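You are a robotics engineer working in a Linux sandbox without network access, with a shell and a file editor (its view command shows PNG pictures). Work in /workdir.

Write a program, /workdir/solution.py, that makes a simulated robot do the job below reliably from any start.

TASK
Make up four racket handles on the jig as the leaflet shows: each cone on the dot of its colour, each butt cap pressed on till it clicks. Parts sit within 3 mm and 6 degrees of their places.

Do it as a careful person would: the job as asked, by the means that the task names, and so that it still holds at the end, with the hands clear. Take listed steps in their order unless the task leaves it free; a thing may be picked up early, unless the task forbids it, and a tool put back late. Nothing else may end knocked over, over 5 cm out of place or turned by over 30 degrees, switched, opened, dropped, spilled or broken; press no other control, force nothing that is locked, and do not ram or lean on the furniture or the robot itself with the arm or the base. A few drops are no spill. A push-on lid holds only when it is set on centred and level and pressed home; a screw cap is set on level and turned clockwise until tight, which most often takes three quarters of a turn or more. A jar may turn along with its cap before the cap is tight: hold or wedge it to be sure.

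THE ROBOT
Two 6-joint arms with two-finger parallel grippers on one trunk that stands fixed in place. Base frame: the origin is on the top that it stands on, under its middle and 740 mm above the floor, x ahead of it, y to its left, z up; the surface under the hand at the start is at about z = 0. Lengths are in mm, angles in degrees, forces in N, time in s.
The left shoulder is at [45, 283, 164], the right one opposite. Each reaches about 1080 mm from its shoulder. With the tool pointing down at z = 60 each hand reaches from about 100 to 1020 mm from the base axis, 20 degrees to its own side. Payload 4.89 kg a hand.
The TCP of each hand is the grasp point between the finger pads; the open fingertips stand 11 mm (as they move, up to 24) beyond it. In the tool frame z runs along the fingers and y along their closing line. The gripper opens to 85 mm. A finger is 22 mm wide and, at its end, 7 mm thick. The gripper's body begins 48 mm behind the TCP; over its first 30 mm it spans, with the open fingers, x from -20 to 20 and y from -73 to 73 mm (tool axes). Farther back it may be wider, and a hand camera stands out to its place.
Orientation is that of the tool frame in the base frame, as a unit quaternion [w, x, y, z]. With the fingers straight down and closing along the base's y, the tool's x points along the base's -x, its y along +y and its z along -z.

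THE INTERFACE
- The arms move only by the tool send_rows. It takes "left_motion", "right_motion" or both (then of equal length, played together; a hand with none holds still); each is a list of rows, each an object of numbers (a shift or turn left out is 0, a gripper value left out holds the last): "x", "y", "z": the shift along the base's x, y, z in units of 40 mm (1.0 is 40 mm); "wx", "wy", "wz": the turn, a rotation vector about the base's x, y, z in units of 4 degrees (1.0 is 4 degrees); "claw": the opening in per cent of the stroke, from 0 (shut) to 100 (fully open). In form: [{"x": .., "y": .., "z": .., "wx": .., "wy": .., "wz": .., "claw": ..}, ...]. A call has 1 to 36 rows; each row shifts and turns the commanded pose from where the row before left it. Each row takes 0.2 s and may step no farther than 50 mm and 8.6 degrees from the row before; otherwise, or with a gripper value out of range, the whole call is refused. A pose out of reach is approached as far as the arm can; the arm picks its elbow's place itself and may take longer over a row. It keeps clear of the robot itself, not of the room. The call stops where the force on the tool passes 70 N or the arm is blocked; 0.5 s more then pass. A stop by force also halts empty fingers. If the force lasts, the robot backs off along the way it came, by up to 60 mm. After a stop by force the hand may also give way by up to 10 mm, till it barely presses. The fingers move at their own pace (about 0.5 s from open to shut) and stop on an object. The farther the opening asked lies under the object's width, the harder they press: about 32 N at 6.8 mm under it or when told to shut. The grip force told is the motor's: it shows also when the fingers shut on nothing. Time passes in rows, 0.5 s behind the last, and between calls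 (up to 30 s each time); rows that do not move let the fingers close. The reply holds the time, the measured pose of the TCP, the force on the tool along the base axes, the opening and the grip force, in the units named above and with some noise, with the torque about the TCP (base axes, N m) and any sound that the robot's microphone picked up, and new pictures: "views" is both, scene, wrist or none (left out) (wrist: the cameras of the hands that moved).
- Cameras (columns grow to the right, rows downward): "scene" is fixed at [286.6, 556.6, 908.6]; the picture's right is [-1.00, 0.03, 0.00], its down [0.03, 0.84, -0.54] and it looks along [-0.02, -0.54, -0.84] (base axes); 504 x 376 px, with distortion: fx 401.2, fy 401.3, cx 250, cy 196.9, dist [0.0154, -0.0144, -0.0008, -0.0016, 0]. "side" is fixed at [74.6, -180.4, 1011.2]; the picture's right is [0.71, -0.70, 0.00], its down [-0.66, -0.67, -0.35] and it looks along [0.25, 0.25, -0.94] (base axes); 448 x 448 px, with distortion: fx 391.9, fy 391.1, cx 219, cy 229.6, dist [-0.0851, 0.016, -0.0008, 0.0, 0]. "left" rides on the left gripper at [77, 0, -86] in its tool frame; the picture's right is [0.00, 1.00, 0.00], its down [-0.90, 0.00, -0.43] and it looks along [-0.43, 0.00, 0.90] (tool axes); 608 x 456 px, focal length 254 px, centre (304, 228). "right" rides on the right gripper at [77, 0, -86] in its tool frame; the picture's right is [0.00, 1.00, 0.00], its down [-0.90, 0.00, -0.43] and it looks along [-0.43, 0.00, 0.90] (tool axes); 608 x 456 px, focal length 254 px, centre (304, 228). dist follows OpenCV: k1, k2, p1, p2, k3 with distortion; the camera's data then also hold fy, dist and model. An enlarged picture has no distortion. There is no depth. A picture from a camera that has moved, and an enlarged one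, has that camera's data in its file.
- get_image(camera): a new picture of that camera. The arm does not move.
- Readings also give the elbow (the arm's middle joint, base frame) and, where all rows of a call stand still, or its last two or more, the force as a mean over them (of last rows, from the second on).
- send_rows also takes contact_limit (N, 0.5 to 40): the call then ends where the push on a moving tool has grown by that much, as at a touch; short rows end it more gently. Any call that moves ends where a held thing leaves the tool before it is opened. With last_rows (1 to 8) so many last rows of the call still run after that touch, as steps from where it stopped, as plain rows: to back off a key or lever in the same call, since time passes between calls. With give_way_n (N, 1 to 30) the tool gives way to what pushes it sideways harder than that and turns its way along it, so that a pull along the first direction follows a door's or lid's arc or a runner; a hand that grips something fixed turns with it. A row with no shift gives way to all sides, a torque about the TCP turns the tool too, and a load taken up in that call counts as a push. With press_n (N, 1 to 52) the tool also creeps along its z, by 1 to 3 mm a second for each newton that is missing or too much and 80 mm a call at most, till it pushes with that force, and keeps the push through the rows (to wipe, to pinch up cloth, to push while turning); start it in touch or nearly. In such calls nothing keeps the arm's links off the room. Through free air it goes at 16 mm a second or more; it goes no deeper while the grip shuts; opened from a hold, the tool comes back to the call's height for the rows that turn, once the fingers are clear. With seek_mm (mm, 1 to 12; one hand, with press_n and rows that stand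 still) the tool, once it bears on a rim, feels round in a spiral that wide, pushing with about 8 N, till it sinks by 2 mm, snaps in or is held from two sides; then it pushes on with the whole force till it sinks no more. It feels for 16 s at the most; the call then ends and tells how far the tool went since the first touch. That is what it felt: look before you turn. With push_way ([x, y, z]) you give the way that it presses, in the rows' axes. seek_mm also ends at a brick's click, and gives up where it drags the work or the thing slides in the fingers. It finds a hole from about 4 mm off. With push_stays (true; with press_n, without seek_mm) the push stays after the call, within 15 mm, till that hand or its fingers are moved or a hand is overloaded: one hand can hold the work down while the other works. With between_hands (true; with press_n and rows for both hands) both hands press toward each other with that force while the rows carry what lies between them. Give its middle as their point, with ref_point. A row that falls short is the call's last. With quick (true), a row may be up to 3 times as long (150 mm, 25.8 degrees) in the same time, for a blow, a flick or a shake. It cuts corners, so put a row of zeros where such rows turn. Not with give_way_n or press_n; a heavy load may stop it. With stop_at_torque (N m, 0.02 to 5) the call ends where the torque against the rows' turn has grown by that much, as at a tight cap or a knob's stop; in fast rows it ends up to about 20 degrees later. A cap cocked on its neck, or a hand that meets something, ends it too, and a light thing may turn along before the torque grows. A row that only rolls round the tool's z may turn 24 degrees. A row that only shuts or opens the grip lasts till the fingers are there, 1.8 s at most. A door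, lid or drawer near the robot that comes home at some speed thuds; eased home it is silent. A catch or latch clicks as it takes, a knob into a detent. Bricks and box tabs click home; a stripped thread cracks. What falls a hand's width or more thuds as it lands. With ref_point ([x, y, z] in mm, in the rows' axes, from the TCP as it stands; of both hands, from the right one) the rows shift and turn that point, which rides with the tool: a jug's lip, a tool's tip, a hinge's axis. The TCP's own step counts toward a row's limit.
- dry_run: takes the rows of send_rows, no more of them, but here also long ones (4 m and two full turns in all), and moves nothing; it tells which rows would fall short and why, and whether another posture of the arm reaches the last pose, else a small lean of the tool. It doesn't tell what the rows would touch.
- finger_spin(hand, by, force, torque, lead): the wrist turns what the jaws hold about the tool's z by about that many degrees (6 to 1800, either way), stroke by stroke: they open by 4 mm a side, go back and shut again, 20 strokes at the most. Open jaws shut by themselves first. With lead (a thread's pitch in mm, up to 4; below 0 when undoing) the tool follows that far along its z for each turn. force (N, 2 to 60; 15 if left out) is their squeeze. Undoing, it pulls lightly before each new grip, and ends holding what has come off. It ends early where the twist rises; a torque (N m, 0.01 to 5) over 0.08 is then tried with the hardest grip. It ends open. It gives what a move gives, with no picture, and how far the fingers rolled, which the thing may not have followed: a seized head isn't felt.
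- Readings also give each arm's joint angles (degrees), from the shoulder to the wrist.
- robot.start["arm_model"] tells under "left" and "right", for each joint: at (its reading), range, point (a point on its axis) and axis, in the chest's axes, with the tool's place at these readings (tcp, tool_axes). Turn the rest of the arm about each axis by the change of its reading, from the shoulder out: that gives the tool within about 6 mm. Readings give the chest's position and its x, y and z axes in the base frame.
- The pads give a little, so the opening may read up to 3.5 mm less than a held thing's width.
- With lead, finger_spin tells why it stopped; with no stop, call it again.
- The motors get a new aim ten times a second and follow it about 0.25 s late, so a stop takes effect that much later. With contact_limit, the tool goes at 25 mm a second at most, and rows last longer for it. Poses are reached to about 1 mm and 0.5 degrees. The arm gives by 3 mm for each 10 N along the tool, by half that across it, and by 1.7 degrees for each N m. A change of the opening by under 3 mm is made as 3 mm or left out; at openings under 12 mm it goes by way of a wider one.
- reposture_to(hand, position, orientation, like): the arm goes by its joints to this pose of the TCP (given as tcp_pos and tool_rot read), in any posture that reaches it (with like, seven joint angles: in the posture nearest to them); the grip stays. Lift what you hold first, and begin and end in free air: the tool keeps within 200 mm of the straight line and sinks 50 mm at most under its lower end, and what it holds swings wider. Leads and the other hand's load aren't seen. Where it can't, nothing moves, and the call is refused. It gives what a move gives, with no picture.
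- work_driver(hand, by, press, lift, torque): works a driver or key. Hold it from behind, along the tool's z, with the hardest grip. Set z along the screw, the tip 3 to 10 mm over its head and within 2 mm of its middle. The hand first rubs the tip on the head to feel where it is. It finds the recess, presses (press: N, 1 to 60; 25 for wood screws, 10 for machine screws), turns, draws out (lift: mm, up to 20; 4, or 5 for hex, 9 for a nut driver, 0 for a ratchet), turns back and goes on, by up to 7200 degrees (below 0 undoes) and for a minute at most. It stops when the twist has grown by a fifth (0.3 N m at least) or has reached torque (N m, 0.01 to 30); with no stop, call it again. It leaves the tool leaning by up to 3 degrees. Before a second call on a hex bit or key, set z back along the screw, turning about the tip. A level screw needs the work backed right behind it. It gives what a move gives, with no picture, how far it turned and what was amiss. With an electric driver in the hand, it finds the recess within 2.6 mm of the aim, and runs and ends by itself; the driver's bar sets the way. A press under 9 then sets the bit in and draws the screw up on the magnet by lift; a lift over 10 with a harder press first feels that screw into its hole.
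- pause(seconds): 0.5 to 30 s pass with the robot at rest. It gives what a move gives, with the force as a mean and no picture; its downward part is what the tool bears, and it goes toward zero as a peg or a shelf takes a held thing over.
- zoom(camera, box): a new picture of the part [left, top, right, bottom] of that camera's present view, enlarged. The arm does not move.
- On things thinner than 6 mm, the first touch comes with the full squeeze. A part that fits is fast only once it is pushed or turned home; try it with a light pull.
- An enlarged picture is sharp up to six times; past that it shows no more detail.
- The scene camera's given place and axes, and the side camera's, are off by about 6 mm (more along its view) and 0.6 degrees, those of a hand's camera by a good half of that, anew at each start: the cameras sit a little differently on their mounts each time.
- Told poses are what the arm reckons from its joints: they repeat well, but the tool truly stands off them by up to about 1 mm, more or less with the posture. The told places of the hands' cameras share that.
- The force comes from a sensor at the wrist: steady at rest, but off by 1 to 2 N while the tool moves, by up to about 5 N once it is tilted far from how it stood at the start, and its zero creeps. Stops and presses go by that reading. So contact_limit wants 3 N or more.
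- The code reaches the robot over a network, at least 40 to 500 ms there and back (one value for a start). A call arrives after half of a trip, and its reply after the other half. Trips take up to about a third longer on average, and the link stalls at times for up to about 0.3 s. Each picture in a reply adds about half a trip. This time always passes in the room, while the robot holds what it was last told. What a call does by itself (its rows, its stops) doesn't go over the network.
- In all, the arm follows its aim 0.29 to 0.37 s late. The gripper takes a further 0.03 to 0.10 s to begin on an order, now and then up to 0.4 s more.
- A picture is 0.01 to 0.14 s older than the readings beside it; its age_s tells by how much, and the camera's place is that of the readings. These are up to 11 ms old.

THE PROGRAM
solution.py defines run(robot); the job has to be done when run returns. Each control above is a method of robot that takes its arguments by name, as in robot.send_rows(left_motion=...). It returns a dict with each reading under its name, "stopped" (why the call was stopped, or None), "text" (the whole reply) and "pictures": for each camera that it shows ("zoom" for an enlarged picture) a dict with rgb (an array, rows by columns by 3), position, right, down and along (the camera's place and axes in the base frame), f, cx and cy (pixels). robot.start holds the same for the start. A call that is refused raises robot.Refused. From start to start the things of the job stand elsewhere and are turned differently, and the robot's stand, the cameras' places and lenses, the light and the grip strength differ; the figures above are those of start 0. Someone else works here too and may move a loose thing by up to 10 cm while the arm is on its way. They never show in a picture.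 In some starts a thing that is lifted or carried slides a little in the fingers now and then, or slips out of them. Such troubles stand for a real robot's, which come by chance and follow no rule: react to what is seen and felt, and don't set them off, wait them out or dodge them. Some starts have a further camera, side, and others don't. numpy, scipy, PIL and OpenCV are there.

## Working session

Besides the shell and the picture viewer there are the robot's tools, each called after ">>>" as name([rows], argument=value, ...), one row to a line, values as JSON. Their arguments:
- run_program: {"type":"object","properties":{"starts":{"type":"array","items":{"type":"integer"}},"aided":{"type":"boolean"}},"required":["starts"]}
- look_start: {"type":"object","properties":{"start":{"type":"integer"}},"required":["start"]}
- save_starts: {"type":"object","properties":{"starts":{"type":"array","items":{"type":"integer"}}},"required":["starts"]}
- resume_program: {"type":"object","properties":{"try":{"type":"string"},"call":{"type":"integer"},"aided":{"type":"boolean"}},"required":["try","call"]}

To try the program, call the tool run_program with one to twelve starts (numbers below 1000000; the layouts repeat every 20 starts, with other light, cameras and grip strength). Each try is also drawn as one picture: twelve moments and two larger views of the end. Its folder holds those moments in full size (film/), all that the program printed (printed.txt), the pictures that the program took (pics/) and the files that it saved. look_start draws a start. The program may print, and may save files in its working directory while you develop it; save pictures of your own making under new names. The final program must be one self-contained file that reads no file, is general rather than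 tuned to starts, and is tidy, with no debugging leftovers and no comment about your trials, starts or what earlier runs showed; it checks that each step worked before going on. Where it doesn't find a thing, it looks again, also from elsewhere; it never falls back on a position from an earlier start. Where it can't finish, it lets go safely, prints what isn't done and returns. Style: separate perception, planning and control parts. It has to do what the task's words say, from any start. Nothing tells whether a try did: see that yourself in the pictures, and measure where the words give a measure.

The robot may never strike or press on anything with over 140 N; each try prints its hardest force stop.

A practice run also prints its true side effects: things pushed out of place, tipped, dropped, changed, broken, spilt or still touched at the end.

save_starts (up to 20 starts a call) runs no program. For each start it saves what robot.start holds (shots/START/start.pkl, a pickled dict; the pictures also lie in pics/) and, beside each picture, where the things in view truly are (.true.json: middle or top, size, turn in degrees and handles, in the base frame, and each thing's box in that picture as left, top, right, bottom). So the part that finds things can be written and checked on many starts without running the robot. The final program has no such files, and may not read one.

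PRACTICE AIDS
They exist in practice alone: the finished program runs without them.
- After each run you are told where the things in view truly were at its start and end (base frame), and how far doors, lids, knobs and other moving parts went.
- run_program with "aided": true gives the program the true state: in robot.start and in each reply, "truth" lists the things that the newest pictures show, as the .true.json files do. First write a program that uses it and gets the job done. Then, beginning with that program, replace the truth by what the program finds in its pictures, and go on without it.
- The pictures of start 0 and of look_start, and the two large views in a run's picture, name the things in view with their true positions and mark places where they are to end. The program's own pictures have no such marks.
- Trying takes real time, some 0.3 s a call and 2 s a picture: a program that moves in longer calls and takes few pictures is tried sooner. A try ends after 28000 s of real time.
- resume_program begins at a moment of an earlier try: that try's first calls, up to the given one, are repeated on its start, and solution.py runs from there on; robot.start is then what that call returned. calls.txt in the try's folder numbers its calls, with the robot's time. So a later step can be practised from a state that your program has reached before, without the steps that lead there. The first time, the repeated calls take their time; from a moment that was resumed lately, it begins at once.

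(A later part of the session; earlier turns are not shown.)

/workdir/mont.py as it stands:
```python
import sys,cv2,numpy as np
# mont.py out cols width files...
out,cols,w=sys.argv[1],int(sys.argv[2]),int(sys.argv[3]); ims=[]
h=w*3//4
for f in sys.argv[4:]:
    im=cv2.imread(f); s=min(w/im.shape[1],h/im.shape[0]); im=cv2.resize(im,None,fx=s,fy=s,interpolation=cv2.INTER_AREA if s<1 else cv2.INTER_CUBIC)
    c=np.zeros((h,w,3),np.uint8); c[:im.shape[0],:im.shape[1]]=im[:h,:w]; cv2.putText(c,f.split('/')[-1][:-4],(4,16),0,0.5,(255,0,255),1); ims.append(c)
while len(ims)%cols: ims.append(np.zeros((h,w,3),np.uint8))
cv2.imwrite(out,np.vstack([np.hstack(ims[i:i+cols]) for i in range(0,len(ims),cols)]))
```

```bash
cd /workdir && cat > dev/lg.sh <<'E'
#!/bin/sh
# lg.sh run from to : compact log
awk -v a=$2 -v b=$3 '{n=substr($0,2,4)+0; if (n>=a && n<=b) print}' runs/$1/log.txt | grep -v -E "board \[|      jig|contact_limit" | sed -e 's/  */ /g' -e "s/survey True .*/survey True/" -e "s/survey False .*/survey False/" | awk '/survey/{s=1;print;next} s&&/ERR/&&!/examine|track|held|seated/{ if ($0 ~ / s(1\.00|0\.[89])/ && $0 ~ /tilt 0$/ && $0 ~ / t[0-2]\.[0-9] /) next; print; next} {s=0;print}' | cut -c1-190
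E
chmod +x dev/lg.sh; dev/lg.sh 018_start39 58 520 | grep -v -E "lower|held|seated"
```

```text
[ 58 121s] survey True
[ 58 121s] handle [207.3 279. 83. ] h-1.3 t0.5 s0.78 ERR [ 1.3 -0. -0. ] yaw -2.3 tilt 0
[ 58 121s] butt cap [ 338.2 -377. 12.5] h16.5 t20.7 s0.99 ERR [ 0.2 2. -0.5] yaw -1.5 tilt 21
[ 58 121s] butt cap [ 231.6 -208.9 11.8] h5.2 t18.3 s0.97 ERR [ 0.6 2.1 -1.2] yaw -2.8 tilt 22
[ 58 121s] == cone 2
[ 62 137s] plan left c2.3 g0 open40 lean2 pick0.9 [ 237.9 -330.3 65.3]
[ 64 138s] examine red cone [ 238.1 -331.9 32.6] h-4.8 t0.0 s1.00 ERR [ 1.1 0.1 -0.4] yaw -4.8 tilt 0
[ 66 140s] plan left c1.6 g0 open40 lean0 pick0.9 [ 238.1 -331.9 65.3]
[ 72 155s] DROP red cone [ 201.6 -228.7 124.4]
[ 73 157s] left {} [191.2, -230.3, 155.2] F [-1.2, -0.6, 0.2] w 51.2 ['heard: thud']
[ 73 157s] PRINT Trouble: the red cone has slipped out of the fingers
[ 85 194s] survey True
[ 85 194s] red cone [ 187.5 -199.3 10.4] h33.7 t80.2 s1.00 ERR [0.5 1.7 0.4] yaw 12.7 tilt 80
[ 85 194s] butt cap [ 338.3 -377. 12.3] h16.5 t20.1 s0.98 ERR [ 0.3 2. -0.7] yaw -1.5 tilt 21
[ 85 194s] butt cap [ 231.5 -208.7 11.7] h7.6 t17.3 s0.96 ERR [ 0.5 2.3 -1.3] yaw -0.4 tilt 22
[ 85 194s] == cone 1
[ 89 210s] plan right c2.7 g0 open40 lean1 pick0.9 [ 341.4 -282.4 65.3]
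[ 91 212s] examine blue cone [ 340.8 -282.6 32.6] h-2.0 t0.0 s0.97 ERR [ 0.8 1.4 -0.4] yaw -9.0 tilt 0
[ 93 215s] plan right c1.6 g0 open40 lean0 pick0.9 [ 340.8 -282.6 65.3]
[109 254s] == cone 3
[111 257s] plan right c2.0 g0 open40 lean0 pick0.9 [ 319.8 -221.6 65.3]
[113 259s] examine green cone [ 319.5 -221.5 32.6] h-2.2 t0.0 s1.00 ERR [ 0.5 1.5 -0.4] yaw -1.2 tilt 0
[115 261s] plan right c1.6 g0 open40 lean0 pick0.9 [ 319.5 -221.5 65.3]
[121 273s] PRINT Trouble: the fingers have missed the green cone
[133 301s] survey True
[133 301s] red cone [ 187.7 -199.2 10.4] h33.6 t80.1 s1.00 ERR [0.7 1.8 0.4] yaw 12.6 tilt 80
[133 301s] green cone [ 275.2 -251.6 18.4] h91.8 t79.9 s1.00 ERR [0.2 2.4 0.4] yaw -2.2 tilt 80
[133 301s] butt cap [ 338.4 -377. 12.5] h14.9 t20.9 s0.99 ERR [ 0.4 2. -0.5] yaw -3.1 tilt 21
[133 301s] butt cap [ 231.7 -208.6 11.8] h9.8 t17.4 s0.95 ERR [ 0.7 2.4 -1.2] yaw 1.8 tilt 22
[133 301s] == cone 0
[137 319s] plan left c2.1 g0 open40 lean2 pick0.9 [ 271.8 -285.2 65.3]
[139 321s] examine yellow cone [ 271.8 -286.8 32.6] h2.0 t0.0 s1.00 ERR [ 0.8 0.2 -0.4] yaw 3.0 tilt 0
[141 323s] plan left c1.4 g0 open40 lean0 pick0.9 [ 271.8 -286.8 65.3]
[150 341s] track True jig [161.3 -24.9 25.8] h89.9 t0.0 s0.99 ERR [ 1.3 0.1 -35.2] yaw -0.1 tilt 0 moved [ 0.4 -2.2 0. ]
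[159 364s] == cone 2
[159 378s] plan None
[164 393s] examine red cone [ 187.4 -201.4 10.1] h30.3 t79.1 s1.00 ERR [ 0.4 -0.4 0.1] yaw 9.3 tilt 80
[164 409s] plan None
[164 425s] plan None
[168 446s] examine red cone [ 187.4 -201.1 10.2] h30.7 t79.1 s1.00 ERR [ 0.4 -0.1 0.2] yaw 9.7 tilt 80
[168 463s] plan None
[168 540s] plan None
[172 561s] examine red cone [ 187.5 -201.2 10. ] h29.2 t79.2 s1.00 ERR [ 0.5 -0.2 0. ] yaw 8.2 tilt 80
[172 620s] plan None
[172 633s] plan None
[176 654s] examine red cone [ 187.4 -201.3 10.1] h30.5 t79.1 s1.00 ERR [ 0.4 -0.3 0.1] yaw 9.5 tilt 80
[176 668s] plan None
[176 730s] plan None
[180 749s] examine red cone [ 187.4 -201.3 10. ] h29.1 t79.1 s1.00 ERR [ 0.4 -0.3 -0. ] yaw 8.1 tilt 80
[180 810s] plan None
[180 813s] plan None
[184 836s] examine red cone [ 187.4 -201.2 10.2] h28.1 t79.0 s1.00 ERR [ 0.4 -0.2 0.2] yaw 7.1 tilt 80
[184 839s] plan None
[184 839s] PRINT Trouble: the red cone cannot be reached
[195 871s] survey True
[195 871s] red cone [ 187.7 -199.3 10.4] h33.7 t80.1 s1.00 ERR [0.7 1.7 0.4] yaw 12.7 tilt 80
[195 871s] green cone [ 275.4 -251.6 18.4] h92.2 t79.8 s1.00 ERR [0.4 1.4 0.4] yaw -2.8 tilt 80
[195 871s] butt cap [ 338.5 -377. 12.5] h15.6 t20.8 s0.99 ERR [ 0.5 2. -0.5] yaw -2.4 tilt 21
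[195 871s] butt cap [ 231.9 -208.7 11.9] h5.4 t19.0 s0.96 ERR [ 0.9 2.3 -1.1] yaw -2.6 tilt 22
[195 871s] == cone 3
[199 899s] plan left c12.6 g1.2 open40 lean35 pick6.1 [ 274.4 -227.1 43.8]
[200 901s] track True butt cap [ 337.6 -372.8 12.8] h22.2 t23.0 s0.74 ERR [-0.4 6.2 -0.2] yaw 4.2 tilt 21 moved [-0.8 4.2 0.3]
[200 901s] track False butt cap [ 197.3 -271.4 15.5] h15.8 t0.0 s0.96 ERR [ 1.3 1.6 -0.5] yaw -1.2 tilt 0 moved [0. 0. 0.]
[200 901s] track True butt cap [ 236.8 -203.1 14.3] h12.4 t31.9 s0.52 ERR [5.8 7.9 1.3] yaw 4.4 tilt 22 moved [5. 5.6 2.4]
[201 902s] examine green cone [ 275.2 -250.7 19.6] h90.4 t79.7 s1.00 ERR [0.2 2.3 1.6] yaw -4.6 tilt 80
[203 905s] plan left c10.9 g0.5 open40 lean35 pick5.8 [ 274.5 -229.1 40.9]
[209 921s] DROP green cone [ 188. -183.4 115.6]
[210 923s] PRINT Trouble: the green cone has slipped out of the fingers
[223 954s] survey True
[223 954s] red cone [ 288.5 -509. 10.4] h144.0 t79.6 s0.81 ERR [ 101.5 -308. 0.4] yaw -11.0 tilt 80
[223 954s] green cone [ 191.5 -182.4 10.4] h87.0 t79.9 s0.99 ERR [ 5.5 1.6 -23.6] yaw -4.0 tilt 70
[223 954s] butt cap [ 338.4 -377. 12.4] h16.0 t20.7 s0.99 ERR [ 0.4 2. -0.6] yaw -2.0 tilt 21
[223 954s] butt cap [ 231.7 -208.6 11.9] h9.3 t17.9 s0.97 ERR [ 0.7 2.4 -1.1] yaw 1.3 tilt 22
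[223 954s] == cone 2
[223 959s] plan None
[228 976s] examine TROUBLE the red cone is not where it was
[228 976s] PRINT Trouble: the red cone is not where it was
[239 1003s] survey True
[239 1003s] red cone [ 288.6 -509.3 10.4] h144.2 t79.6 s0.81 ERR [ 101.6 -308.3 0.4] yaw -10.8 tilt 80
[239 1003s] green cone [ 191.6 -181.9 10.4] h87.5 t79.3 s0.98 ERR [ 5.6 2.1 -23.6] yaw -3.5 tilt 70
[239 1003s] butt cap [ 338.5 -377.3 12.4] h14.5 t20.5 s0.99 ERR [ 0.5 1.7 -0.6] yaw -3.5 tilt 21
[239 1003s] butt cap [ 231.7 -208.9 11.7] h8.0 t17.0 s0.96 ERR [ 0.7 2.1 -1.3] yaw -0.0 tilt 22
[239 1003s] == cone 3
[239 1026s] plan None
[243 1045s] examine TROUBLE the green cone is not where it was
[243 1045s] PRINT Trouble: the green cone is not where it was
[253 1067s] survey True
[253 1067s] red cone [ 175.6 -554.1 24.6] h-8.0 t2.2 s0.67 ERR [ -11.4 -353.1 14.6] yaw 17.0 tilt 80
[253 1067s] green cone [ 191.5 -182.7 10.4] h87.0 t79.9 s0.98 ERR [ 5.5 1.3 -23.6] yaw -4.0 tilt 70
[253 1067s] butt cap [ 338.3 -377.3 12.5] h15.9 t20.7 s0.99 ERR [ 0.3 1.7 -0.5] yaw -2.1 tilt 21
[253 1067s] butt cap [ 231.7 -208.9 11.7] h8.4 t17.3 s0.97 ERR [ 0.7 2.1 -1.3] yaw 0.4 tilt 22
[253 1067s] == cone 2
[253 1085s] plan None
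[257 1106s] examine TROUBLE the red cone is not where it was
[257 1106s] PRINT Trouble: the red cone is not where it was
[267 1132s] survey True
[267 1132s] red cone [ 288.7 -509.4 10.4] h144.3 t79.6 s0.81 ERR [ 101.7 -308.4 0.4] yaw -10.7 tilt 80
[267 1132s] green cone [ 191.7 -182.7 10.4] h87.1 t79.9 s0.99 ERR [ 5.7 1.3 -23.6] yaw -3.9 tilt 70
[267 1132s] butt cap [ 338.5 -377.3 12.6] h13.7 t21.3 s0.99 ERR [ 0.5 1.7 -0.4] yaw -4.3 tilt 21
[267 1132s] butt cap [ 231.9 -209. 11.8] h7.7 t17.5 s0.97 ERR [ 0.9 2. -1.2] yaw -0.3 tilt 22
[267 1132s] == cone 3
[267 1156s] plan None
[270 1178s] track True jig [160.4 -23.5 25.8] h90.0 t0.0 s0.92 ERR [ 0.4 1.5 -35.2] yaw 0.0 tilt 0 moved [-0.7 -0.4 0. ]
[271 1179s] examine TROUBLE the green cone is not where it was
[271 1179s] PRINT Trouble: the green cone is not where it was
[281 1205s] survey True
[281 1205s] red cone [ 288.9 -509.5 10.4] h144.0 t79.6 s0.81 ERR [ 101.9 -308.5 0.4] yaw -11.0 tilt 80
[281 1205s] green cone [ 191.7 -182.6 10.4] h87.0 t79.9 s0.99 ERR [ 5.7 1.4 -23.6] yaw -4.0 tilt 70
[281 1205s] butt cap [ 338.5 -377.2 12.5] h16.4 t20.7 s0.99 ERR [ 0.5 1.8 -0.5] yaw -1.6 tilt 21
[281 1205s] butt cap [ 231.8 -208.8 11.7] h8.5 t17.0 s0.96 ERR [ 0.8 2.2 -1.3] yaw 0.5 tilt 22
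[281 1205s] == handle 1
[285 1220s] plan right c2.0 g0 open39 lean0 pick1.1 [207.4 207.1 148.2]
[287 1222s] examine handle [206.8 208.7 83. ] h1.1 t0.0 s0.98 ERR [-0.2 1.7 -0. ] yaw 0.1 tilt 0
[289 1223s] plan right c1.4 g0 open39 lean0 pick1.1 [206.8 208.7 148.2]
[297 1239s] track True jig [160.3 -23.6 25.8] h90.0 t0.0 s0.98 ERR [ 0.3 1.4 -35.2] yaw 0.0 tilt 0 moved [-0.7 -0.6 0. ]
[307 1260s] == handle 0
[309 1264s] plan right c2.2 g0 open39 lean0 pick1.1 [205.8 282.5 148.2]
[311 1266s] examine handle [205. 280.7 83. ] h-44.1 t0.0 s0.92 ERR [-1. 1.7 -0. ] yaw -0.1 tilt 0
[313 1268s] plan right c1.6 g0 open39 lean0 pick1.1 [205. 280.7 148.2]
[319 1281s] DROP handle [200.4 234.5 181. ]
[320 1282s] right {} [187.7, 219.6, 243.2] F [1.4, -0.1, -0.7] w 50.8 ['heard: thud']
[320 1282s] PRINT Trouble: the handle has slipped out of the fingers
[332 1316s] survey True
[332 1317s] red cone [ 175.7 -554.4 24.6] h9.7 t2.2 s0.68 ERR [ -11.3 -353.4 14.6] yaw -10.3 tilt 80
[332 1317s] green cone [ 191.4 -182.6 10.4] h86.9 t79.9 s0.99 ERR [ 5.4 2.4 -23.6] yaw -4.1 tilt 70
[332 1317s] handle [ 79.6 278.5 12. ] h-145.8 t91.3 s0.87 ERR [ 0.6 1.5 -0. ] yaw -2.8 tilt 90
[332 1317s] butt cap [ 338.3 -377. 12.6] h16.2 t21.4 s0.98 ERR [ 0.3 2. -0.4] yaw -1.8 tilt 21
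[332 1317s] butt cap [ 231.7 -208.6 11.8] h8.3 t17.5 s0.96 ERR [ 0.7 2.4 -1.2] yaw 0.3 tilt 22
[332 1317s] == handle 0
[336 1340s] plan right c2.2 g0 open39 lean0 pick1.1 [286.6 283. 148.2]
[338 1342s] examine handle [285.5 282.5 83. ] h0.7 t0.0 s0.95 ERR [-0.5 1.5 -0. ] yaw -0.3 tilt 0
[340 1343s] plan right c1.6 g0 open39 lean0 pick1.1 [285.5 282.5 148.2]
[358 1384s] track False green cone [ 191.4 -182.6 10.4] h86.9 t79.9 s0.99 ERR [ 5.4 2.4 -23.6] yaw -4.1 tilt 70 moved [0. 0. 0.]
[370 1415s] survey True
[370 1415s] red cone [ 288.2 -509.2 10.4] h144.5 t79.6 s0.82 ERR [ 101.2 -308.2 0.4] yaw -10.5 tilt 80
[370 1415s] green cone [ 186.2 -167.7 24.6] h-10.3 t0.6 s0.76 ERR [ 0.2 17.3 -9.4] yaw -11.3 tilt 70
[370 1415s] handle [ 80.7 277.2 12. ] h-77.1 t90.1 s0.84 ERR [ 1.7 0.2 -0. ] yaw 20.9 tilt 90
[370 1415s] butt cap [ 338. -377.1 12.6] h15.5 t21.4 s0.99 ERR [-0. 1.9 -0.4] yaw -2.5 tilt 21
[370 1415s] butt cap [ 231.4 -208.8 11.7] h8.0 t17.2 s0.97 ERR [ 0.4 2.2 -1.3] yaw 0.0 tilt 22
[370 1415s] == butt cap 1
[374 1432s] plan left c3.7 g0 open44 lean0 pick2.1 [ 197. -271.5 36.8]
[375 1433s] track False green cone [ 186.2 -167.7 24.6] h-10.3 t0.6 s0.76 ERR [ 0.2 17.3 -9.4] yaw -11.3 tilt 70 moved [0. 0. 0.]
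[376 1434s] examine butt cap [ 196.9 -272.8 15.5] h17.0 t0.0 s0.74 ERR [ 0.9 0.2 -0.5] yaw -0.0 tilt 0
[378 1435s] plan left c3.0 g0 open44 lean0 pick2.1 [ 196.9 -272.8 36.8]
[384 1451s] DROP butt cap [ 200.1 -247. 127.7]
[385 1452s] left {} [194.1, -254.4, 146.7] F [-1.3, -0.8, -0.1] w 51.7 ['heard: thud']
[385 1452s] PRINT Trouble: the butt cap has slipped out of the fingers
[398 1502s] survey True
[398 1502s] red cone [ 288.2 -509.1 10.4] h144.3 t79.6 s0.82 ERR [ 101.2 -308.1 0.4] yaw -10.7 tilt 80
[398 1502s] green cone [ 186.2 -167.8 24.6] h-8.8 t0.6 s0.76 ERR [ 0.2 17.2 -9.4] yaw -9.8 tilt 70
[398 1502s] handle [ 80.9 277.2 12. ] h-81.2 t90.1 s0.84 ERR [ 1.9 0.2 -0. ] yaw 16.8 tilt 90
[398 1502s] butt cap [ 140.3 -238.2 18.7] h84.6 t12.7 s0.99 ERR [-0.7 0.8 2.7] yaw -3.4 tilt 0
[398 1502s] butt cap [ 338.1 -377.1 12.5] h14.8 t21.0 s0.98 ERR [ 0.1 1.9 -0.5] yaw -3.2 tilt 21
[398 1502s] butt cap [ 231.5 -208.9 12.2] h93.5 t21.2 s0.97 ERR [ 0.5 2.1 -0.8] yaw -4.5 tilt 22
[398 1502s] butt cap [ 245.7 -490. 15. ] h-120.8 t85.9 s0.59 ERR [ -92.3 -111. 2. ] yaw -3.8 tilt 21
[398 1502s] == butt cap 0
[402 1527s] plan left c5.3 g0 open44 lean4 pick3.0 [ 141.3 -239.4 40. ]
[403 1528s] track True green cone [ 188.6 -172. 24.6] h-7.8 t4.0 s0.97 ERR [ 2.6 13. -9.4] yaw -8.8 tilt 70 moved [ 2.4 -4.2 -0. ]
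[404 1529s] examine butt cap [ 141.9 -239.2 15.5] h87.8 t0.0 s0.78 ERR [ 0.9 -0.2 -0.5] yaw -0.2 tilt 0
[407 1537s] plan left c4.3 g0.5 open44 lean0 pick2.5 [ 147.9 -239.4 36.8]
[408 1538s] track False green cone [ 188.6 -172. 24.6] h-7.8 t4.0 s0.97 ERR [ 2.6 13. -9.4] yaw -8.8 tilt 70 moved [0. 0. 0.]
[409 1539s] examine butt cap [ 141.8 -239.4 15.5] h-2.3 t0.0 s0.79 ERR [ 0.8 -0.4 -0.5] yaw -0.3 tilt 0
[411 1541s] plan left c3.8 g0.5 open44 lean0 pick2.5 [ 147.8 -239.7 36.8]
[420 1559s] track True jig [161. -24.7 25.8] h89.8 t0.0 s0.99 ERR [ 1. 0.3 -35.2] yaw -0.2 tilt 0 moved [ 0.4 -1.8 -0. ]
[440 1598s] left {'press_n': 18, 'push_way': [0, 0, -1]} [161.3, -130.5, 242.4] F [-1.4, -0.7, 18.1] w 0.0 ['heard: snap']
[443 1603s] == butt cap 1
[447 1625s] plan left c7.6 g0.5 open44 lean9 pick3.8 [ 232. -208.8 34.2]
[449 1627s] examine butt cap [ 231.6 -210.8 13.2] h96.2 t20.5 s0.96 ERR [0.6 0.2 0.2] yaw -1.8 tilt 22
[451 1638s] plan left c6.7 g1.2 open44 lean6 pick3.7 [ 233. -214.5 36.5]
[459 1654s] DROP butt cap [ 231.6 -206.7 105.8]
[460 1656s] left {} [236.1, -209.9, 129.1] F [-1.4, -0.7, -0.8] w 51.7 ['heard: thud']
[460 1656s] PRINT Trouble: the butt cap has slipped out of the fingers
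[473 1699s] survey True
[473 1699s] red cone [ 288.4 -509.3 10.4] h144.3 t79.6 s0.82 ERR [ 101.4 -308.3 0.4] yaw -11.7 tilt 80
[473 1699s] green cone [ 186.2 -168. 24.6] h-10.0 t0.6 s0.75 ERR [ 0.2 17. -9.4] yaw -10.0 tilt 70
[473 1699s] handle [ 80.9 277.1 12. ] h-91.8 t90.1 s0.84 ERR [ 1.9 0.1 -0. ] yaw 6.2 tilt 90
[473 1699s] butt cap [ 338.1 -377. 12.6] h15.4 t21.4 s0.99 ERR [ 0.1 2. -0.4] yaw -2.6 tilt 21
[473 1699s] butt cap [ 50.7 -308.2 15.2] h95.9 t85.1 s0.60 ERR [0.7 2.8 0.2] yaw 21.9 tilt 88
[473 1699s] == butt cap 1
[477 1729s] plan left c6.0 g0 open44 lean15 pick3.6 [ 229.3 -134.1 28.1]
[478 1730s] track True jig [161.7 -24.6 25.7] h89.8 t0.0 s0.99 ERR [ 1.7 0.4 -35.3] yaw -0.2 tilt 0 moved [ 1.1 -1.7 -0. ]
[478 1730s] track False green cone [ 186.2 -168. 24.6] h-10.0 t0.6 s0.75 ERR [ 0.2 17. -9.4] yaw -10.0 tilt 70 moved [0. 0. 0.]
[479 1731s] examine butt cap [ 223.8 -136.1 7.5] h-175.1 t0.0 s0.95 ERR [ 0.8 -0.1 -0.5] yaw -0.1 tilt 0
[481 1734s] plan left c5.5 g0 open44 lean15 pick3.7 [ 229.3 -135.6 28.1]
[490 1755s] track True jig [160.7 -24.7 25.7] h89.8 t0.0 s0.98 ERR [ 0.7 0.3 -35.3] yaw -0.2 tilt 0 moved [-1. -0.1 -0. ]
[507 1799s] left {'press_n': 18, 'push_way': [0, 0, -1]} [161.4, -60.4, 243.1] F [-1.9, -0.6, 18.8] w 0.0 []
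[509 1806s] left {'press_n': 34, 'push_way': [0, 0, -1]} [161.1, -60.8, 241.9] F [-1.8, 0.0, 34.2] w 0.0 ['heard: snap']
[515 1820s] PRINT Not done: station 3 has no cone; station 4 has no cone; station 3 has no handle; station 4 has no handle; station 3 has no butt cap; station 4 has no butt cap
```

```bash
cd /workdir && n=$(grep "== butt cap" runs/018_start30/log.txt | head -1 | cut -c2-5 | tr -dc 0-9); echo $n; dev/lg.sh 018_start30 $n 1300 | grep -v -E "lower from" | cut -c1-170 | head -150
```

```text
503
[503 1495s] survey True
[503 1495s] butt cap [ 325.6 -279.4 10.9] h128.6 t14.0 s0.96 ERR [ 0.6 1.6 -1.1] yaw -1.4 tilt 20
[503 1495s] butt cap [341.3 55.6 14.9] h174.3 t88.6 s1.00 ERR [-1.7 2.6 -0.1] yaw 19.3 tilt 88
[503 1495s] == butt cap 1
[506 1510s] plan left c3.7 g0 open44 lean0 pick2.1 [ 311. -131.8 36.8]
[507 1510s] track True jig [281.3 53.5 25.8] h56.8 t0.0 s0.87 ERR [ -0.7 -0.5 -35.2] yaw -0.2 tilt 0 moved [-0.9 -1.6 0. ]
[508 1511s] examine butt cap [ 310.5 -135. 15.5] h17.5 t0.0 s0.80 ERR [-0.5 -1. -0.5] yaw -0.5 tilt 0
[510 1512s] plan left c3.0 g0 open44 lean0 pick2.1 [ 310.5 -135. 36.8]
[516 1525s] DROP butt cap [ 308.7 -143.4 109. ]
[517 1526s] PRINT Trouble: the butt cap has slipped out of the fingers
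[529 1555s] survey True
[529 1555s] butt cap [ 367.3 -112.4 13.6] h-6.8 t27.9 s1.00 ERR [-0.7 2.6 -0.4] yaw -1.8 tilt 28
[529 1555s] butt cap [ 325.3 -279.2 11.7] h34.6 t16.9 s0.95 ERR [ 0.3 1.8 -0.3] yaw -5.4 tilt 20
[529 1555s] butt cap [341.2 55.6 14.8] h166.2 t88.6 s1.00 ERR [-1.8 2.6 -0.2] yaw 11.2 tilt 88
[529 1555s] butt cap [320.9 -76.2 9.5] h-174.4 t171.6 s1.00 ERR [-2.1 1.8 1.5] yaw 0.6 tilt 180
[529 1555s] == butt cap 0
[532 1580s] plan left c6.0 g0 open44 lean8 pick3.6 [ 322.8 -280.9 32.8]
[534 1581s] examine butt cap [ 324.1 -281.2 12.5] h39.1 t20.1 s0.79 ERR [-0.9 -0.2 0.5] yaw -0.9 tilt 20
[536 1584s] plan left c5.1 g0 open44 lean5 pick3.3 [ 324.4 -283.1 33.8]
[538 1586s] examine butt cap [ 323.9 -281.2 12. ] h-140.9 t19.8 s0.86 ERR [-1.1 -0.2 0. ] yaw -0.9 tilt 20
[540 1588s] plan left c5.2 g0 open44 lean5 pick3.5 [ 324.4 -283. 33.3]
[546 1601s] PRINT Trouble: the butt cap has slipped out of the fingers
[557 1633s] survey True
[557 1633s] butt cap [ 367.3 -112.3 13.5] h-6.1 t27.1 s1.00 ERR [-0.7 2.7 -0.5] yaw -1.1 tilt 28
[557 1633s] butt cap [341.2 55.6 15. ] h178.9 t88.6 s1.00 ERR [-1.8 2.6 -0. ] yaw -21.1 tilt 88
[557 1633s] butt cap [320.9 -76.2 9.6] h-173.9 t171.3 s1.00 ERR [-2.1 1.8 1.6] yaw 1.1 tilt 180
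[557 1633s] butt cap [ 321.5 -213.8 18.9] h-177.4 t165.4 s1.00 ERR [-1.5 2.2 2.9] yaw -0.4 tilt 180
[557 1633s] == butt cap 2
[560 1660s] plan right c6.4 g0.5 open44 lean12 pick3.5 [ 366. -113.7 35.6]
[562 1662s] examine butt cap [ 368. -114.6 12.6] h-4.7 t27.2 s0.99 ERR [-0. 0.4 -1.4] yaw 0.3 tilt 28
[564 1666s] plan right c6.0 g0.5 open44 lean12 pick3.8 [ 366.8 -115.9 34.7]
[571 1682s] track True jig [283.7 53.4 25.8] h56.9 t0.0 s1.00 ERR [ 1.7 -0.6 -35.2] yaw -0.1 tilt 0 moved [ 1.7 -1.6 0. ]
[572 1683s] held butt cap [303.2 69.6 284. ] h101.7 t0.6 s0.95 ERR [ 0.2 -0.4 0. ] yaw -0.3 tilt 1 moved [ 0.2 0.9 -1.2] [-0.1 0.5 -0.1]
[572 1683s] seated handle [302.8 82.4 138.8] h56.9 t0.3 s1.00 ERR [ 0.8 -0.6 -0.2] yaw 0.9 tilt 0 off [-0.1 -0.3 -0.2]
[579 1702s] lower True [302.6 83.2 204.1] F [0.1, 1.0, -0.2]
[583 1709s] seated butt cap [302.3 82.8 211.8] h57.4 t0.7 s0.99 ERR [ 0.3 -0.2 -0.2] yaw 0.4 tilt 0 off [-0.2 -0.2 0.8]
[588 1714s] seated butt cap [302.4 83.1 211.5] h57.4 t1.0 s0.97 ERR [ 0.4 0.1 -0.5] yaw 0.4 tilt 0 off [ 0.3 -0.3 0.5]
[592 1726s] right {'press_n': 18, 'push_way': [0, 0, -1]} [303.1, 84.3, 242.5] F [0.2, 0.7, 19.4] w 0.0 []
[594 1735s] right {'press_n': 34, 'push_way': [0, 0, -1]} [303.1, 84.4, 241.1] F [-0.9, -0.6, 34.7] w 0.0 ['heard: snap']
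[597 1743s] == butt cap 3
[597 1743s] plan None
[601 1749s] track True jig [282.7 53.1 25.8] h57.1 t0.0 s1.00 ERR [ 0.7 -0.9 -35.2] yaw 0.1 tilt 0 moved [-0.3 -1. -0. ]
[602 1749s] examine butt cap [343.7 53. 14.6] h-79.5 t87.7 s0.95 ERR [ 0.7 -0. -0.4] yaw -9.5 tilt 88
[602 1751s] plan None
[602 1753s] plan None
[606 1758s] examine butt cap [343.8 53.2 14.6] h-80.2 t87.6 s0.96 ERR [ 0.8 0.2 -0.4] yaw -10.2 tilt 88
[606 1760s] plan None
[606 1783s] plan None
[610 1802s] examine butt cap [343.5 53. 14.7] h-82.5 t87.6 s0.95 ERR [ 0.5 -0. -0.3] yaw -12.5 tilt 88
[610 1820s] plan None
[610 1821s] plan None
[614 1835s] examine butt cap [343.7 52.8 14.7] h-83.7 t87.6 s0.95 ERR [ 0.7 -0.2 -0.3] yaw -13.7 tilt 88
[614 1838s] plan None
[617 1870s] plan right c12.1 g0.5 open44 lean41 pick6.4 [ 325.3 -226. 39.9]
[618 1870s] track False butt cap [325.7 -77.2 9.2] h-174.9 t172.6 s0.93 ERR [2.7 0.8 1.2] yaw 0.1 tilt 180 moved [0. 0. 0.]
[618 1870s] track True butt cap [ 321.5 -200.6 17.6] h-173.8 t170.9 s0.46 ERR [-1.5 15.4 1.6] yaw 3.2 tilt 180 moved [-2.1 16.2 -2.3]
[619 1871s] examine TROUBLE the butt cap is not where it was
[619 1871s] PRINT Trouble: the butt cap is not where it was
[630 1896s] survey True
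[630 1896s] butt cap [320.9 -76.3 9.6] h-174.7 t171.4 s1.00 ERR [-2.1 1.7 1.6] yaw 0.3 tilt 180
[630 1896s] butt cap [ 321.6 -213.9 18.6] h-175.1 t166.9 s1.00 ERR [-1.4 2.1 2.6] yaw 1.9 tilt 180
[630 1896s] butt cap [341.3 55.4 14.9] h175.9 t88.6 s1.00 ERR [-1.7 2.4 -0.1] yaw 20.9 tilt 88
[630 1896s] == butt cap 1
[630 1897s] plan None
[633 1911s] track True jig [281.8 53.6 25.8] h56.9 t0.0 s0.99 ERR [ -0.2 -0.4 -35.2] yaw -0.1 tilt 0 moved [-0. -1.3 0. ]
[634 1912s] examine butt cap [323.4 -77.8 7.3] h-174.5 t178.8 s1.00 ERR [ 0.4 0.2 -0.7] yaw 0.5 tilt 180
[634 1912s] plan None
[634 1913s] plan None
[638 1917s] examine butt cap [323.6 -78. 7.1] h-174.5 t179.2 s1.00 ERR [ 0.6 -0. -0.9] yaw 0.5 tilt 180
[638 1918s] plan None
[641 1948s] plan right c12.8 g0.5 open44 lean51 pick7.8 [ 333.2 -221.5 39.3]
[642 1949s] track True butt cap [ 325.2 -218.3 22.5] h-166.5 t144.8 s0.67 ERR [ 2.2 -2.3 6.5] yaw 10.5 tilt 180 moved [ 2.5 -4.2 1.2]
[643 1950s] examine TROUBLE the butt cap is not where it was
[643 1950s] PRINT Trouble: the butt cap is not where it was
[655 1979s] survey True
[655 1979s] butt cap [340.8 55.2 14.9] h176.2 t88.6 s1.00 ERR [-2.2 2.2 -0.1] yaw 21.2 tilt 88
[655 1979s] butt cap [320.5 -76.3 9.4] h-174.9 t172.2 s1.00 ERR [-2.5 1.7 1.4] yaw 0.1 tilt 180
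[655 1979s] butt cap [ 321.2 -214.1 18.2] h-178.1 t168.4 s0.94 ERR [-1.8 1.9 2.2] yaw -1.1 tilt 180
[655 1979s] == butt cap 0
[655 1979s] plan None
[658 1994s] track True jig [282.7 53.3 25.8] h57.1 t0.0 s0.99 ERR [ 0.7 -0.7 -35.2] yaw 0.1 tilt 0 moved [ 0.8 -1.6 0. ]
[659 1995s] examine butt cap [343.8 52.3 14.8] h81.6 t92.0 s0.83 ERR [ 0.8 -0.7 -0.2] yaw 16.6 tilt 88
[659 1996s] plan None
[659 1996s] plan None
[663 2000s] examine butt cap [344.1 52.1 14.5] h-148.9 t89.3 s0.91 ERR [ 1.1 -0.9 -0.5] yaw 11.1 tilt 88
[663 2001s] plan None
[663 2023s] plan None
[667 2040s] examine butt cap [343.8 52.2 14.9] h73.0 t91.4 s0.86 ERR [ 0.8 -0.8 -0.1] yaw 8.0 tilt 88
[667 2059s] plan None
[667 2059s] plan None
[671 2073s] examine butt cap [344.1 52.4 14.4] h-137.3 t89.2 s0.86 ERR [ 1.1 -0.6 -0.6] yaw -22.3 tilt 88
[671 2074s] plan None
[674 2100s] plan right c12.3 g0.5 open44 lean49 pick7.3 [ 333.1 -213.2 36.8]
[675 2100s] track True butt cap [325.3 -79.3 8.2] h-175.0 t177.1 s0.86 ERR [ 2.3 -1.3 0.2] yaw -0.0 tilt 180 moved [ 1.8 -3.3 -2.7]
[675 2100s] track True butt cap [ 325.1 -216.7 21.8] h-173.9 t146.1 s0.69 ERR [ 2.1 -0.7 5.8] yaw 3.1 tilt 180 moved [ 3.9 -2.6 3.6]
[676 2101s] examine TROUBLE the butt cap is not where it was
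[676 2101s] PRINT Trouble: the butt cap is not where it was
[688 2126s] survey True
[688 2126s] butt cap [340.9 55.4 14.9] h173.6 t88.4 s1.00 ERR [-2.1 2.4 -0.1] yaw 18.6 tilt 88
[688 2126s] butt cap [320.8 -76.2 9.3] h-175.4 t172.7 s1.00 ERR [-2.2 1.8 1.3] yaw -0.4 tilt 180
[688 2126s] butt cap [ 321.5 -214.1 18.5] h-177.0 t167.2 s0.98 ERR [-1.5 1.9 2.5] yaw -0.0 tilt 180
[688 2126s] == butt cap 3
[688 2127s] plan None
[691 2138s] track True jig [282.8 53.2 25.8] h57.1 t0.0 s0.99 ERR [ 0.8 -0.8 -35.2] yaw 0.1 tilt 0 moved [ 0.9 -1.7 0. ]
[692 2139s] examine butt cap [343.9 52.3 15. ] h-87.7 t92.0 s0.80 ERR [ 0.9 -0.7 -0. ] yaw -17.7 tilt 88
[692 2139s] plan None
[692 2140s] plan None
[696 2143s] examine butt cap [344. 52.2 14.9] h-126.8 t91.2 s0.83 ERR [ 1. -0.8 -0.1] yaw -11.8 tilt 88
[696 2144s] plan None
[696 2166s] plan None
[700 2179s] examine butt cap [344. 52.4 14.3] h-142.2 t89.4 s0.89 ERR [ 1. -0.6 -0.7] yaw 17.8 tilt 88
[700 2197s] plan None
[700 2198s] plan None
[704 2210s] examine butt cap [344. 52.3 14.5] h-145.6 t89.3 s0.85 ERR [ 1. -0.7 -0.5] yaw 14.4 tilt 88
[704 2211s] plan None
[707 2238s] plan right c12.2 g0.5 open44 lean46 pick7.2 [333.4 -81.2 30.4]
[708 2238s] track True jig [283.9 52.5 25.8] h57.3 t0.0 s0.99 ERR [ 1.9 -1.5 -35.2] yaw 0.3 tilt 0 moved [ 1.1 -0.7 0. ]
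[708 2239s] track False butt cap [344. 52.3 14.5] h-145.6 t89.3 s0.85 ERR [ 1. -0.7 -0.5] yaw 14.4 tilt 88 moved [0. 0. 0.]
[708 2239s] track True butt cap [326.8 -79.6 8.8] h-173.8 t174.6 s0.87 ERR [ 3.8 -1.6 0.8] yaw 1.2 tilt 180 moved [ 3.3 -3.5 -2.5]
[709 2240s] examine butt cap [326.9 -79.5 7.9] h-175.2 t175.7 s0.84 ERR [ 3.9 -1.5 -0.1] yaw -0.2 tilt 180
[711 2249s] plan right c13.7 g0.5 open44 lean56 pick8.8 [335.9 -68.5 24.9]
[712 2250s] track True butt cap [325.4 -75.8 8.1] h-174.2 t177.6 s0.99 ERR [2.4 2.2 0.1] yaw 0.8 tilt 180 moved [-1.5 3.7 0.2]
[712 2250s] track True butt cap [ 324.2 -213.9 21.8] h-165.2 t147.5 s0.68 ERR [1.2 2.1 5.8] yaw 11.8 tilt 180 moved [2.7 0.2 3.2]
[713 2251s] examine butt cap [324.3 -77. 6.1] h-175.0 t178.0 s0.88 ERR [ 1.3 1. -1.9] yaw -0.0 tilt 180
[713 2254s] plan None
[716 2264s] plan right c4.9 g0 open44 lean2 pick2.8 [325. -77.2 27.4]
[718 2265s] examine butt cap [324.2 -78.5 6.8] h-174.5 t178.8 s0.94 ERR [ 1.2 -0.5 -1.2] yaw 0.5 tilt 180
[720 2267s] plan right c3.8 g0 open44 lean1 pick2.4 [324.5 -78.8 28.2]
[724 2296s] NOROUTE right [180. 60. 88.8]
[745 2377s] survey True
[745 2377s] butt cap [177.7 60.8 9.4] h179.3 t172.1 s1.00 ERR [-2.3 0.8 1.4] yaw 0.3 tilt 180
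[745 2377s] butt cap [341.1 55.8 14.7] h78.9 t88.4 s1.00 ERR [-1.9 2.8 -0.3] yaw 13.9 tilt 88
[745 2377s] butt cap [ 321.7 -213.7 18.6] h-173.3 t166.5 s0.96 ERR [-1.3 2.3 2.6] yaw 3.7 tilt 180
[745 2378s] plan None
[749 2393s] examine butt cap [179.9 60.3 7.9] h179.8 t177.6 s1.00 ERR [-0.1 0.3 -0.1] yaw 0.8 tilt 180
[749 2393s] plan None
[749 2394s] plan None
[753 2398s] examine butt cap [180.1 60.4 8.2] h179.8 t177.8 s0.99 ERR [0.1 0.4 0.2] yaw 0.8 tilt 180
[753 2398s] plan None
[758 2425s] plan right c12.0 g0.5 open44 lean47 pick7.0 [ 332.9 -211.7 37.6]
[759 2425s] track True butt cap [ 324.9 -216.1 22.2] h-170.7 t145.1 s0.75 ERR [ 1.9 -0.1 6.2] yaw 6.3 tilt 180 moved [ 3.2 -2.4 3.6]
[760 2426s] examine butt cap [ 324.9 -216.1 14.9] h-176.1 t176.3 s0.67 ERR [ 1.9 -0.1 -1.1] yaw 0.9 tilt 180
[767 2443s] plan left c17.6 g1.2 open44 lean41 pick6.7 [ 318.1 -224.2 36. ]
[768 2444s] track False butt cap [ 324.9 -216.1 14.9] h-176.1 t176.3 s0.67 ERR [ 1.9 -0.1 -1.1] yaw 0.9 tilt 180 moved [0. 0. 0.]
[769 2444s] examine butt cap [ 322.9 -215.9 14.4] h-176.1 t179.9 s0.86 ERR [-0.1 0.1 -1.6] yaw 0.9 tilt 180
[772 2455s] plan left c17.1 g1.2 open44 lean45 pick7.5 [ 330.7 -206.9 34.8]
[774 2456s] examine TROUBLE the butt cap is not where it was
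[774 2456s] PRINT Trouble: the butt cap is not where it was
[785 2481s] survey True
[785 2481s] butt cap [341. 55.3 14.9] h160.6 t88.2 s1.00 ERR [-2. 2.3 -0.1] yaw 5.6 tilt 88
```

```bash
cd /workdir && d=runs/018_start30; python mont.py v/a.png 4 400 $d/o619_examine_bad.jpg $d/o643_examine_bad.jpg $d/o676_examine_bad.jpg $d/o774_examine_bad.jpg $d/o760_examine.jpg $d/o769_examine.jpg $d/o709_examine.jpg $d/o713_examine.jpg $d/o634_examine.jpg $d/o602_examine.jpg $d/o659_examine.jpg $d/o630_survey.jpg; dev/lg.sh 018_start30 785 1300 | grep -v -E "lower from|plan None|track|survey" | cut -c1-150 | grep -E "examine|PRINT|plan|==|held" | head -70
```

```text
[785 2481s] == butt cap 1
[788 2495s] plan left c4.4 g0 open44 lean9 pick2.1 [ 317.7 -213. 42. ]
[790 2497s] examine butt cap [ 321.8 -216.7 15.7] h-132.4 t177.3 s0.83 ERR [-1.2 -0.7 -0.3] yaw -0.4 tilt 180
[795 2503s] examine butt cap [343.1 52.5 14.4] h55.4 t88.7 s0.85 ERR [ 0.1 -0.5 -0.6] yaw -9.6 tilt 88
[800 2542s] plan right c15.5 g0.5 open44 lean52 pick8.8 [176.6 73.6 27.4]
[802 2544s] examine butt cap [179.6 63.4 8.6] h-179.4 t175.9 s0.79 ERR [-0.4 3.4 0.6] yaw 1.6 tilt 180
[809 2563s] examine butt cap [344.3 52.2 14.4] h-142.9 t89.1 s0.89 ERR [ 1.3 -0.8 -0.6] yaw 17.1 tilt 88
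[812 2594s] plan right c14.9 g1.2 open44 lean42 pick6.5 [ 329.9 -223.9 36.6]
[814 2595s] examine butt cap [ 321.9 -214.8 11.4] h-176.2 t161.0 s0.62 ERR [-1.1 1.2 -4.6] yaw 0.8 tilt 180
[818 2623s] plan right c5.1 g0 open44 lean4 pick2.9 [178.2 64. 29.9]
[820 2624s] examine butt cap [180.9 59.7 6.3] h179.8 t179.6 s0.92 ERR [ 0.9 -0.3 -1.7] yaw 0.8 tilt 180
[822 2626s] plan right c3.9 g0 open44 lean0 pick2.6 [181. 59.7 27.6]
[852 2716s] examine butt cap [329.7 -31.3 6.9] h-179.7 t179.5 s0.99 ERR [ 0.7 -0.3 -1.1] yaw 0.3 tilt 180
[856 2721s] examine butt cap [329.5 -31.3 6.9] h-179.6 t179.9 s1.00 ERR [ 0.5 -0.3 -1.1] yaw 0.4 tilt 180
[860 2758s] examine butt cap [329.6 -31.3 6.9] h-179.6 t179.9 s0.99 ERR [ 0.6 -0.3 -1.1] yaw 0.4 tilt 180
[864 2790s] examine butt cap [329.6 -31.3 6.9] h-179.7 t179.9 s1.00 ERR [ 0.6 -0.3 -1.1] yaw 0.3 tilt 180
[867 2812s] plan right c12.6 g0.5 open44 lean49 pick7.6 [ 333.1 -212.2 37. ]
[869 2813s] examine butt cap [ 325.3 -216.3 15. ] h-175.8 t176.4 s0.60 ERR [ 2.3 -0.3 -1. ] yaw 1.2 tilt 180
[871 2820s] plan right c16.8 g1.2 open44 lean49 pick8.1 [ 333.8 -206.3 34.6]
[873 2822s] examine TROUBLE the butt cap is not where it was
[873 2822s] PRINT Trouble: the butt cap is not where it was
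[885 2846s] == butt cap 0
[888 2861s] plan left c4.1 g0 open44 lean8 pick1.9 [ 318.1 -213.3 41.7]
[890 2863s] examine butt cap [ 322.1 -216.8 14.5] h-177.1 t178.5 s0.84 ERR [-0.9 -0.8 -1.5] yaw -0.1 tilt 180
[895 2869s] examine butt cap [328.3 -31.8 7.7] h-179.9 t177.8 s1.00 ERR [-0.7 -0.8 -0.3] yaw 0.1 tilt 180
[899 2907s] examine butt cap [328.2 -31.5 6.8] h-179.8 t179.7 s0.98 ERR [-0.8 -0.5 -1.2] yaw 0.2 tilt 180
[903 2936s] examine butt cap [328.2 -31.5 6.8] h-179.8 t179.6 s0.98 ERR [-0.8 -0.5 -1.2] yaw 0.2 tilt 180
[909 2969s] plan right c17.7 g1.2 open44 lean45 pick7.0 [340. -31.5 27.3]
[911 2971s] examine butt cap [333.4 -31.4 7. ] h180.0 t174.2 s0.75 ERR [ 4.4 -0.4 -1. ] yaw -0.0 tilt 180
[913 2979s] plan right c13.4 g1.2 open44 lean54 pick8.5 [348.4 -31.4 25.2]
[940 3075s] plan left c4.3 g0 open44 lean8 pick2.0 [ 318. -213. 41.9]
[942 3077s] examine butt cap [ 322.1 -216.7 14.7] h-177.1 t178.1 s0.76 ERR [-0.9 -0.7 -1.3] yaw -0.1 tilt 180
[948 3087s] examine butt cap [179. 57.7 14.9] h23.2 t88.5 s0.98 ERR [-1. -0.3 -0.1] yaw -21.8 tilt 88
[951 3108s] plan left c6.7 g0 open44 lean4 pick3.0 [180.3 58.3 36.2]
[953 3110s] examine butt cap [179.1 57.9 14.7] h77.8 t87.7 s0.87 ERR [-0.9 -0.1 -0.3] yaw -12.2 tilt 88
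[956 3117s] plan left c4.4 g0.5 open44 lean2 pick1.9 [179.3 64.7 35.8]
[958 3119s] examine butt cap [179.4 57.3 14.9] h85.6 t88.1 s0.99 ERR [-0.6 -0.7 -0.1] yaw -4.4 tilt 88
[960 3122s] plan left c4.1 g0.5 open44 lean2 pick1.9 [179.5 64. 36. ]
[989 3228s] plan left c4.1 g0 open44 lean7 pick1.8 [ 318.4 -213.4 41.6]
[991 3230s] examine butt cap [ 322.5 -216.8 14.5] h-177.0 t178.6 s0.79 ERR [-0.5 -0.8 -1.5] yaw 0.0 tilt 180
[993 3242s] plan left c15.7 g1.2 open44 lean42 pick6.9 [360.8 -54.6 27.8]
[995 3243s] examine butt cap [361.8 -37.7 15.6] h-83.3 t91.7 s0.90 ERR [-0.2 -0.7 0.6] yaw 8.7 tilt 88
[997 3252s] plan left c3.8 g0 open44 lean2 pick2.3 [361.7 -37. 36.9]
[999 3253s] examine butt cap [361.8 -37.2 14.8] h108.5 t87.7 s0.91 ERR [-0.2 -0.2 -0.2] yaw 20.5 tilt 88
[1003 3262s] plan left c4.7 g1.2 open44 lean2 pick2.8 [361.3 -42.3 37.8]
[1005 3264s] examine butt cap [362.2 -37.6 14.8] h81.7 t88.1 s1.00 ERR [ 0.2 -0.6 -0.2] yaw -6.3 tilt 88
[1007 3266s] plan left c3.5 g0 open44 lean2 pick2.4 [362.3 -36.9 36.2]
[1037 3362s] plan left c4.3 g0 open44 lean9 pick2.0 [ 317.6 -213.1 41.9]
[1039 3363s] examine butt cap [ 322.4 -216.8 14.8] h-132.3 t178.1 s0.82 ERR [-0.6 -0.8 -1.2] yaw -0.3 tilt 180
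[1044 3370s] examine butt cap [342.8 52.3 14.4] h-136.1 t88.8 s0.86 ERR [-0.2 -0.7 -0.6] yaw -21.1 tilt 88
[1049 3386s] plan left c4.0 g0.5 open44 lean3 pick2.8 [178.7 63.5 36.5]
[1051 3387s] examine butt cap [179.4 55.6 13.7] h-19.9 t87.4 s0.79 ERR [-0.6 -1.4 -1.3] yaw -19.9 tilt 88
[1054 3394s] plan left c2.6 g0 open44 lean7 pick1.9 [177.1 56.5 34.9]
[1056 3396s] examine butt cap [179.3 56.8 15.1] h60.5 t87.5 s1.00 ERR [-0.7 -0.2 0.1] yaw 15.5 tilt 88
[1059 3403s] plan left c3.2 g0 open44 lean3 pick2.6 [178.8 55.9 36.4]
[1061 3404s] examine butt cap [178.9 55.7 13.5] h17.9 t88.1 s0.77 ERR [-1.1 -1.3 -1.5] yaw 17.9 tilt 88
[1064 3408s] plan left c4.2 g0.5 open44 lean6 pick3.2 [181.1 62.4 34.5]
[1088 3465s] PRINT Trouble: the butt cap cannot be reached
[1096 3492s] == butt cap 3
[1099 3505s] plan left c4.3 g0 open44 lean7 pick1.9 [ 318.6 -213.3 41.7]
[1101 3507s] examine butt cap [ 322.4 -216.6 14.6] h-177.1 t178.7 s0.84 ERR [-0.6 -0.6 -1.4] yaw -0.1 tilt 180
[1108 3519s] plan right c17.8 g1.2 open44 lean44 pick8.3 [219.3 140.3 27.1]
[1110 3521s] examine butt cap [212.8 122.2 14.9] h133.3 t90.8 s0.85 ERR [ 0.8 1.2 -0.1] yaw -18.7 tilt 88
[1113 3534s] plan right c5.7 g0 open44 lean2 pick3.9 [213.5 121.5 36.2]
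[1115 3536s] examine butt cap [212.3 120.8 14.8] h-126.3 t87.7 s0.97 ERR [ 0.3 -0.2 -0.2] yaw -8.3 tilt 88
[1117 3538s] plan right c2.5 g0 open44 lean2 pick1.7 [211.8 120.2 36.1]
[1144 3611s] plan right c12.7 g0.5 open44 lean44 pick6.5 [182. 70.3 34.3]
[1146 3612s] examine butt cap [180.6 62. 15.3] h50.5 t100.8 s0.72 ERR [1.6 2. 0.3] yaw -9.5 tilt 88
[1152 3621s] examine butt cap [179.3 59.5 14.8] h-135.2 t87.7 s1.00 ERR [ 0.3 -0.5 -0.2] yaw -15.2 tilt 88
[1156 3630s] plan right c16.9 g1.2 open44 lean43 pick9.2 [189.1 76.8 27.5]
```

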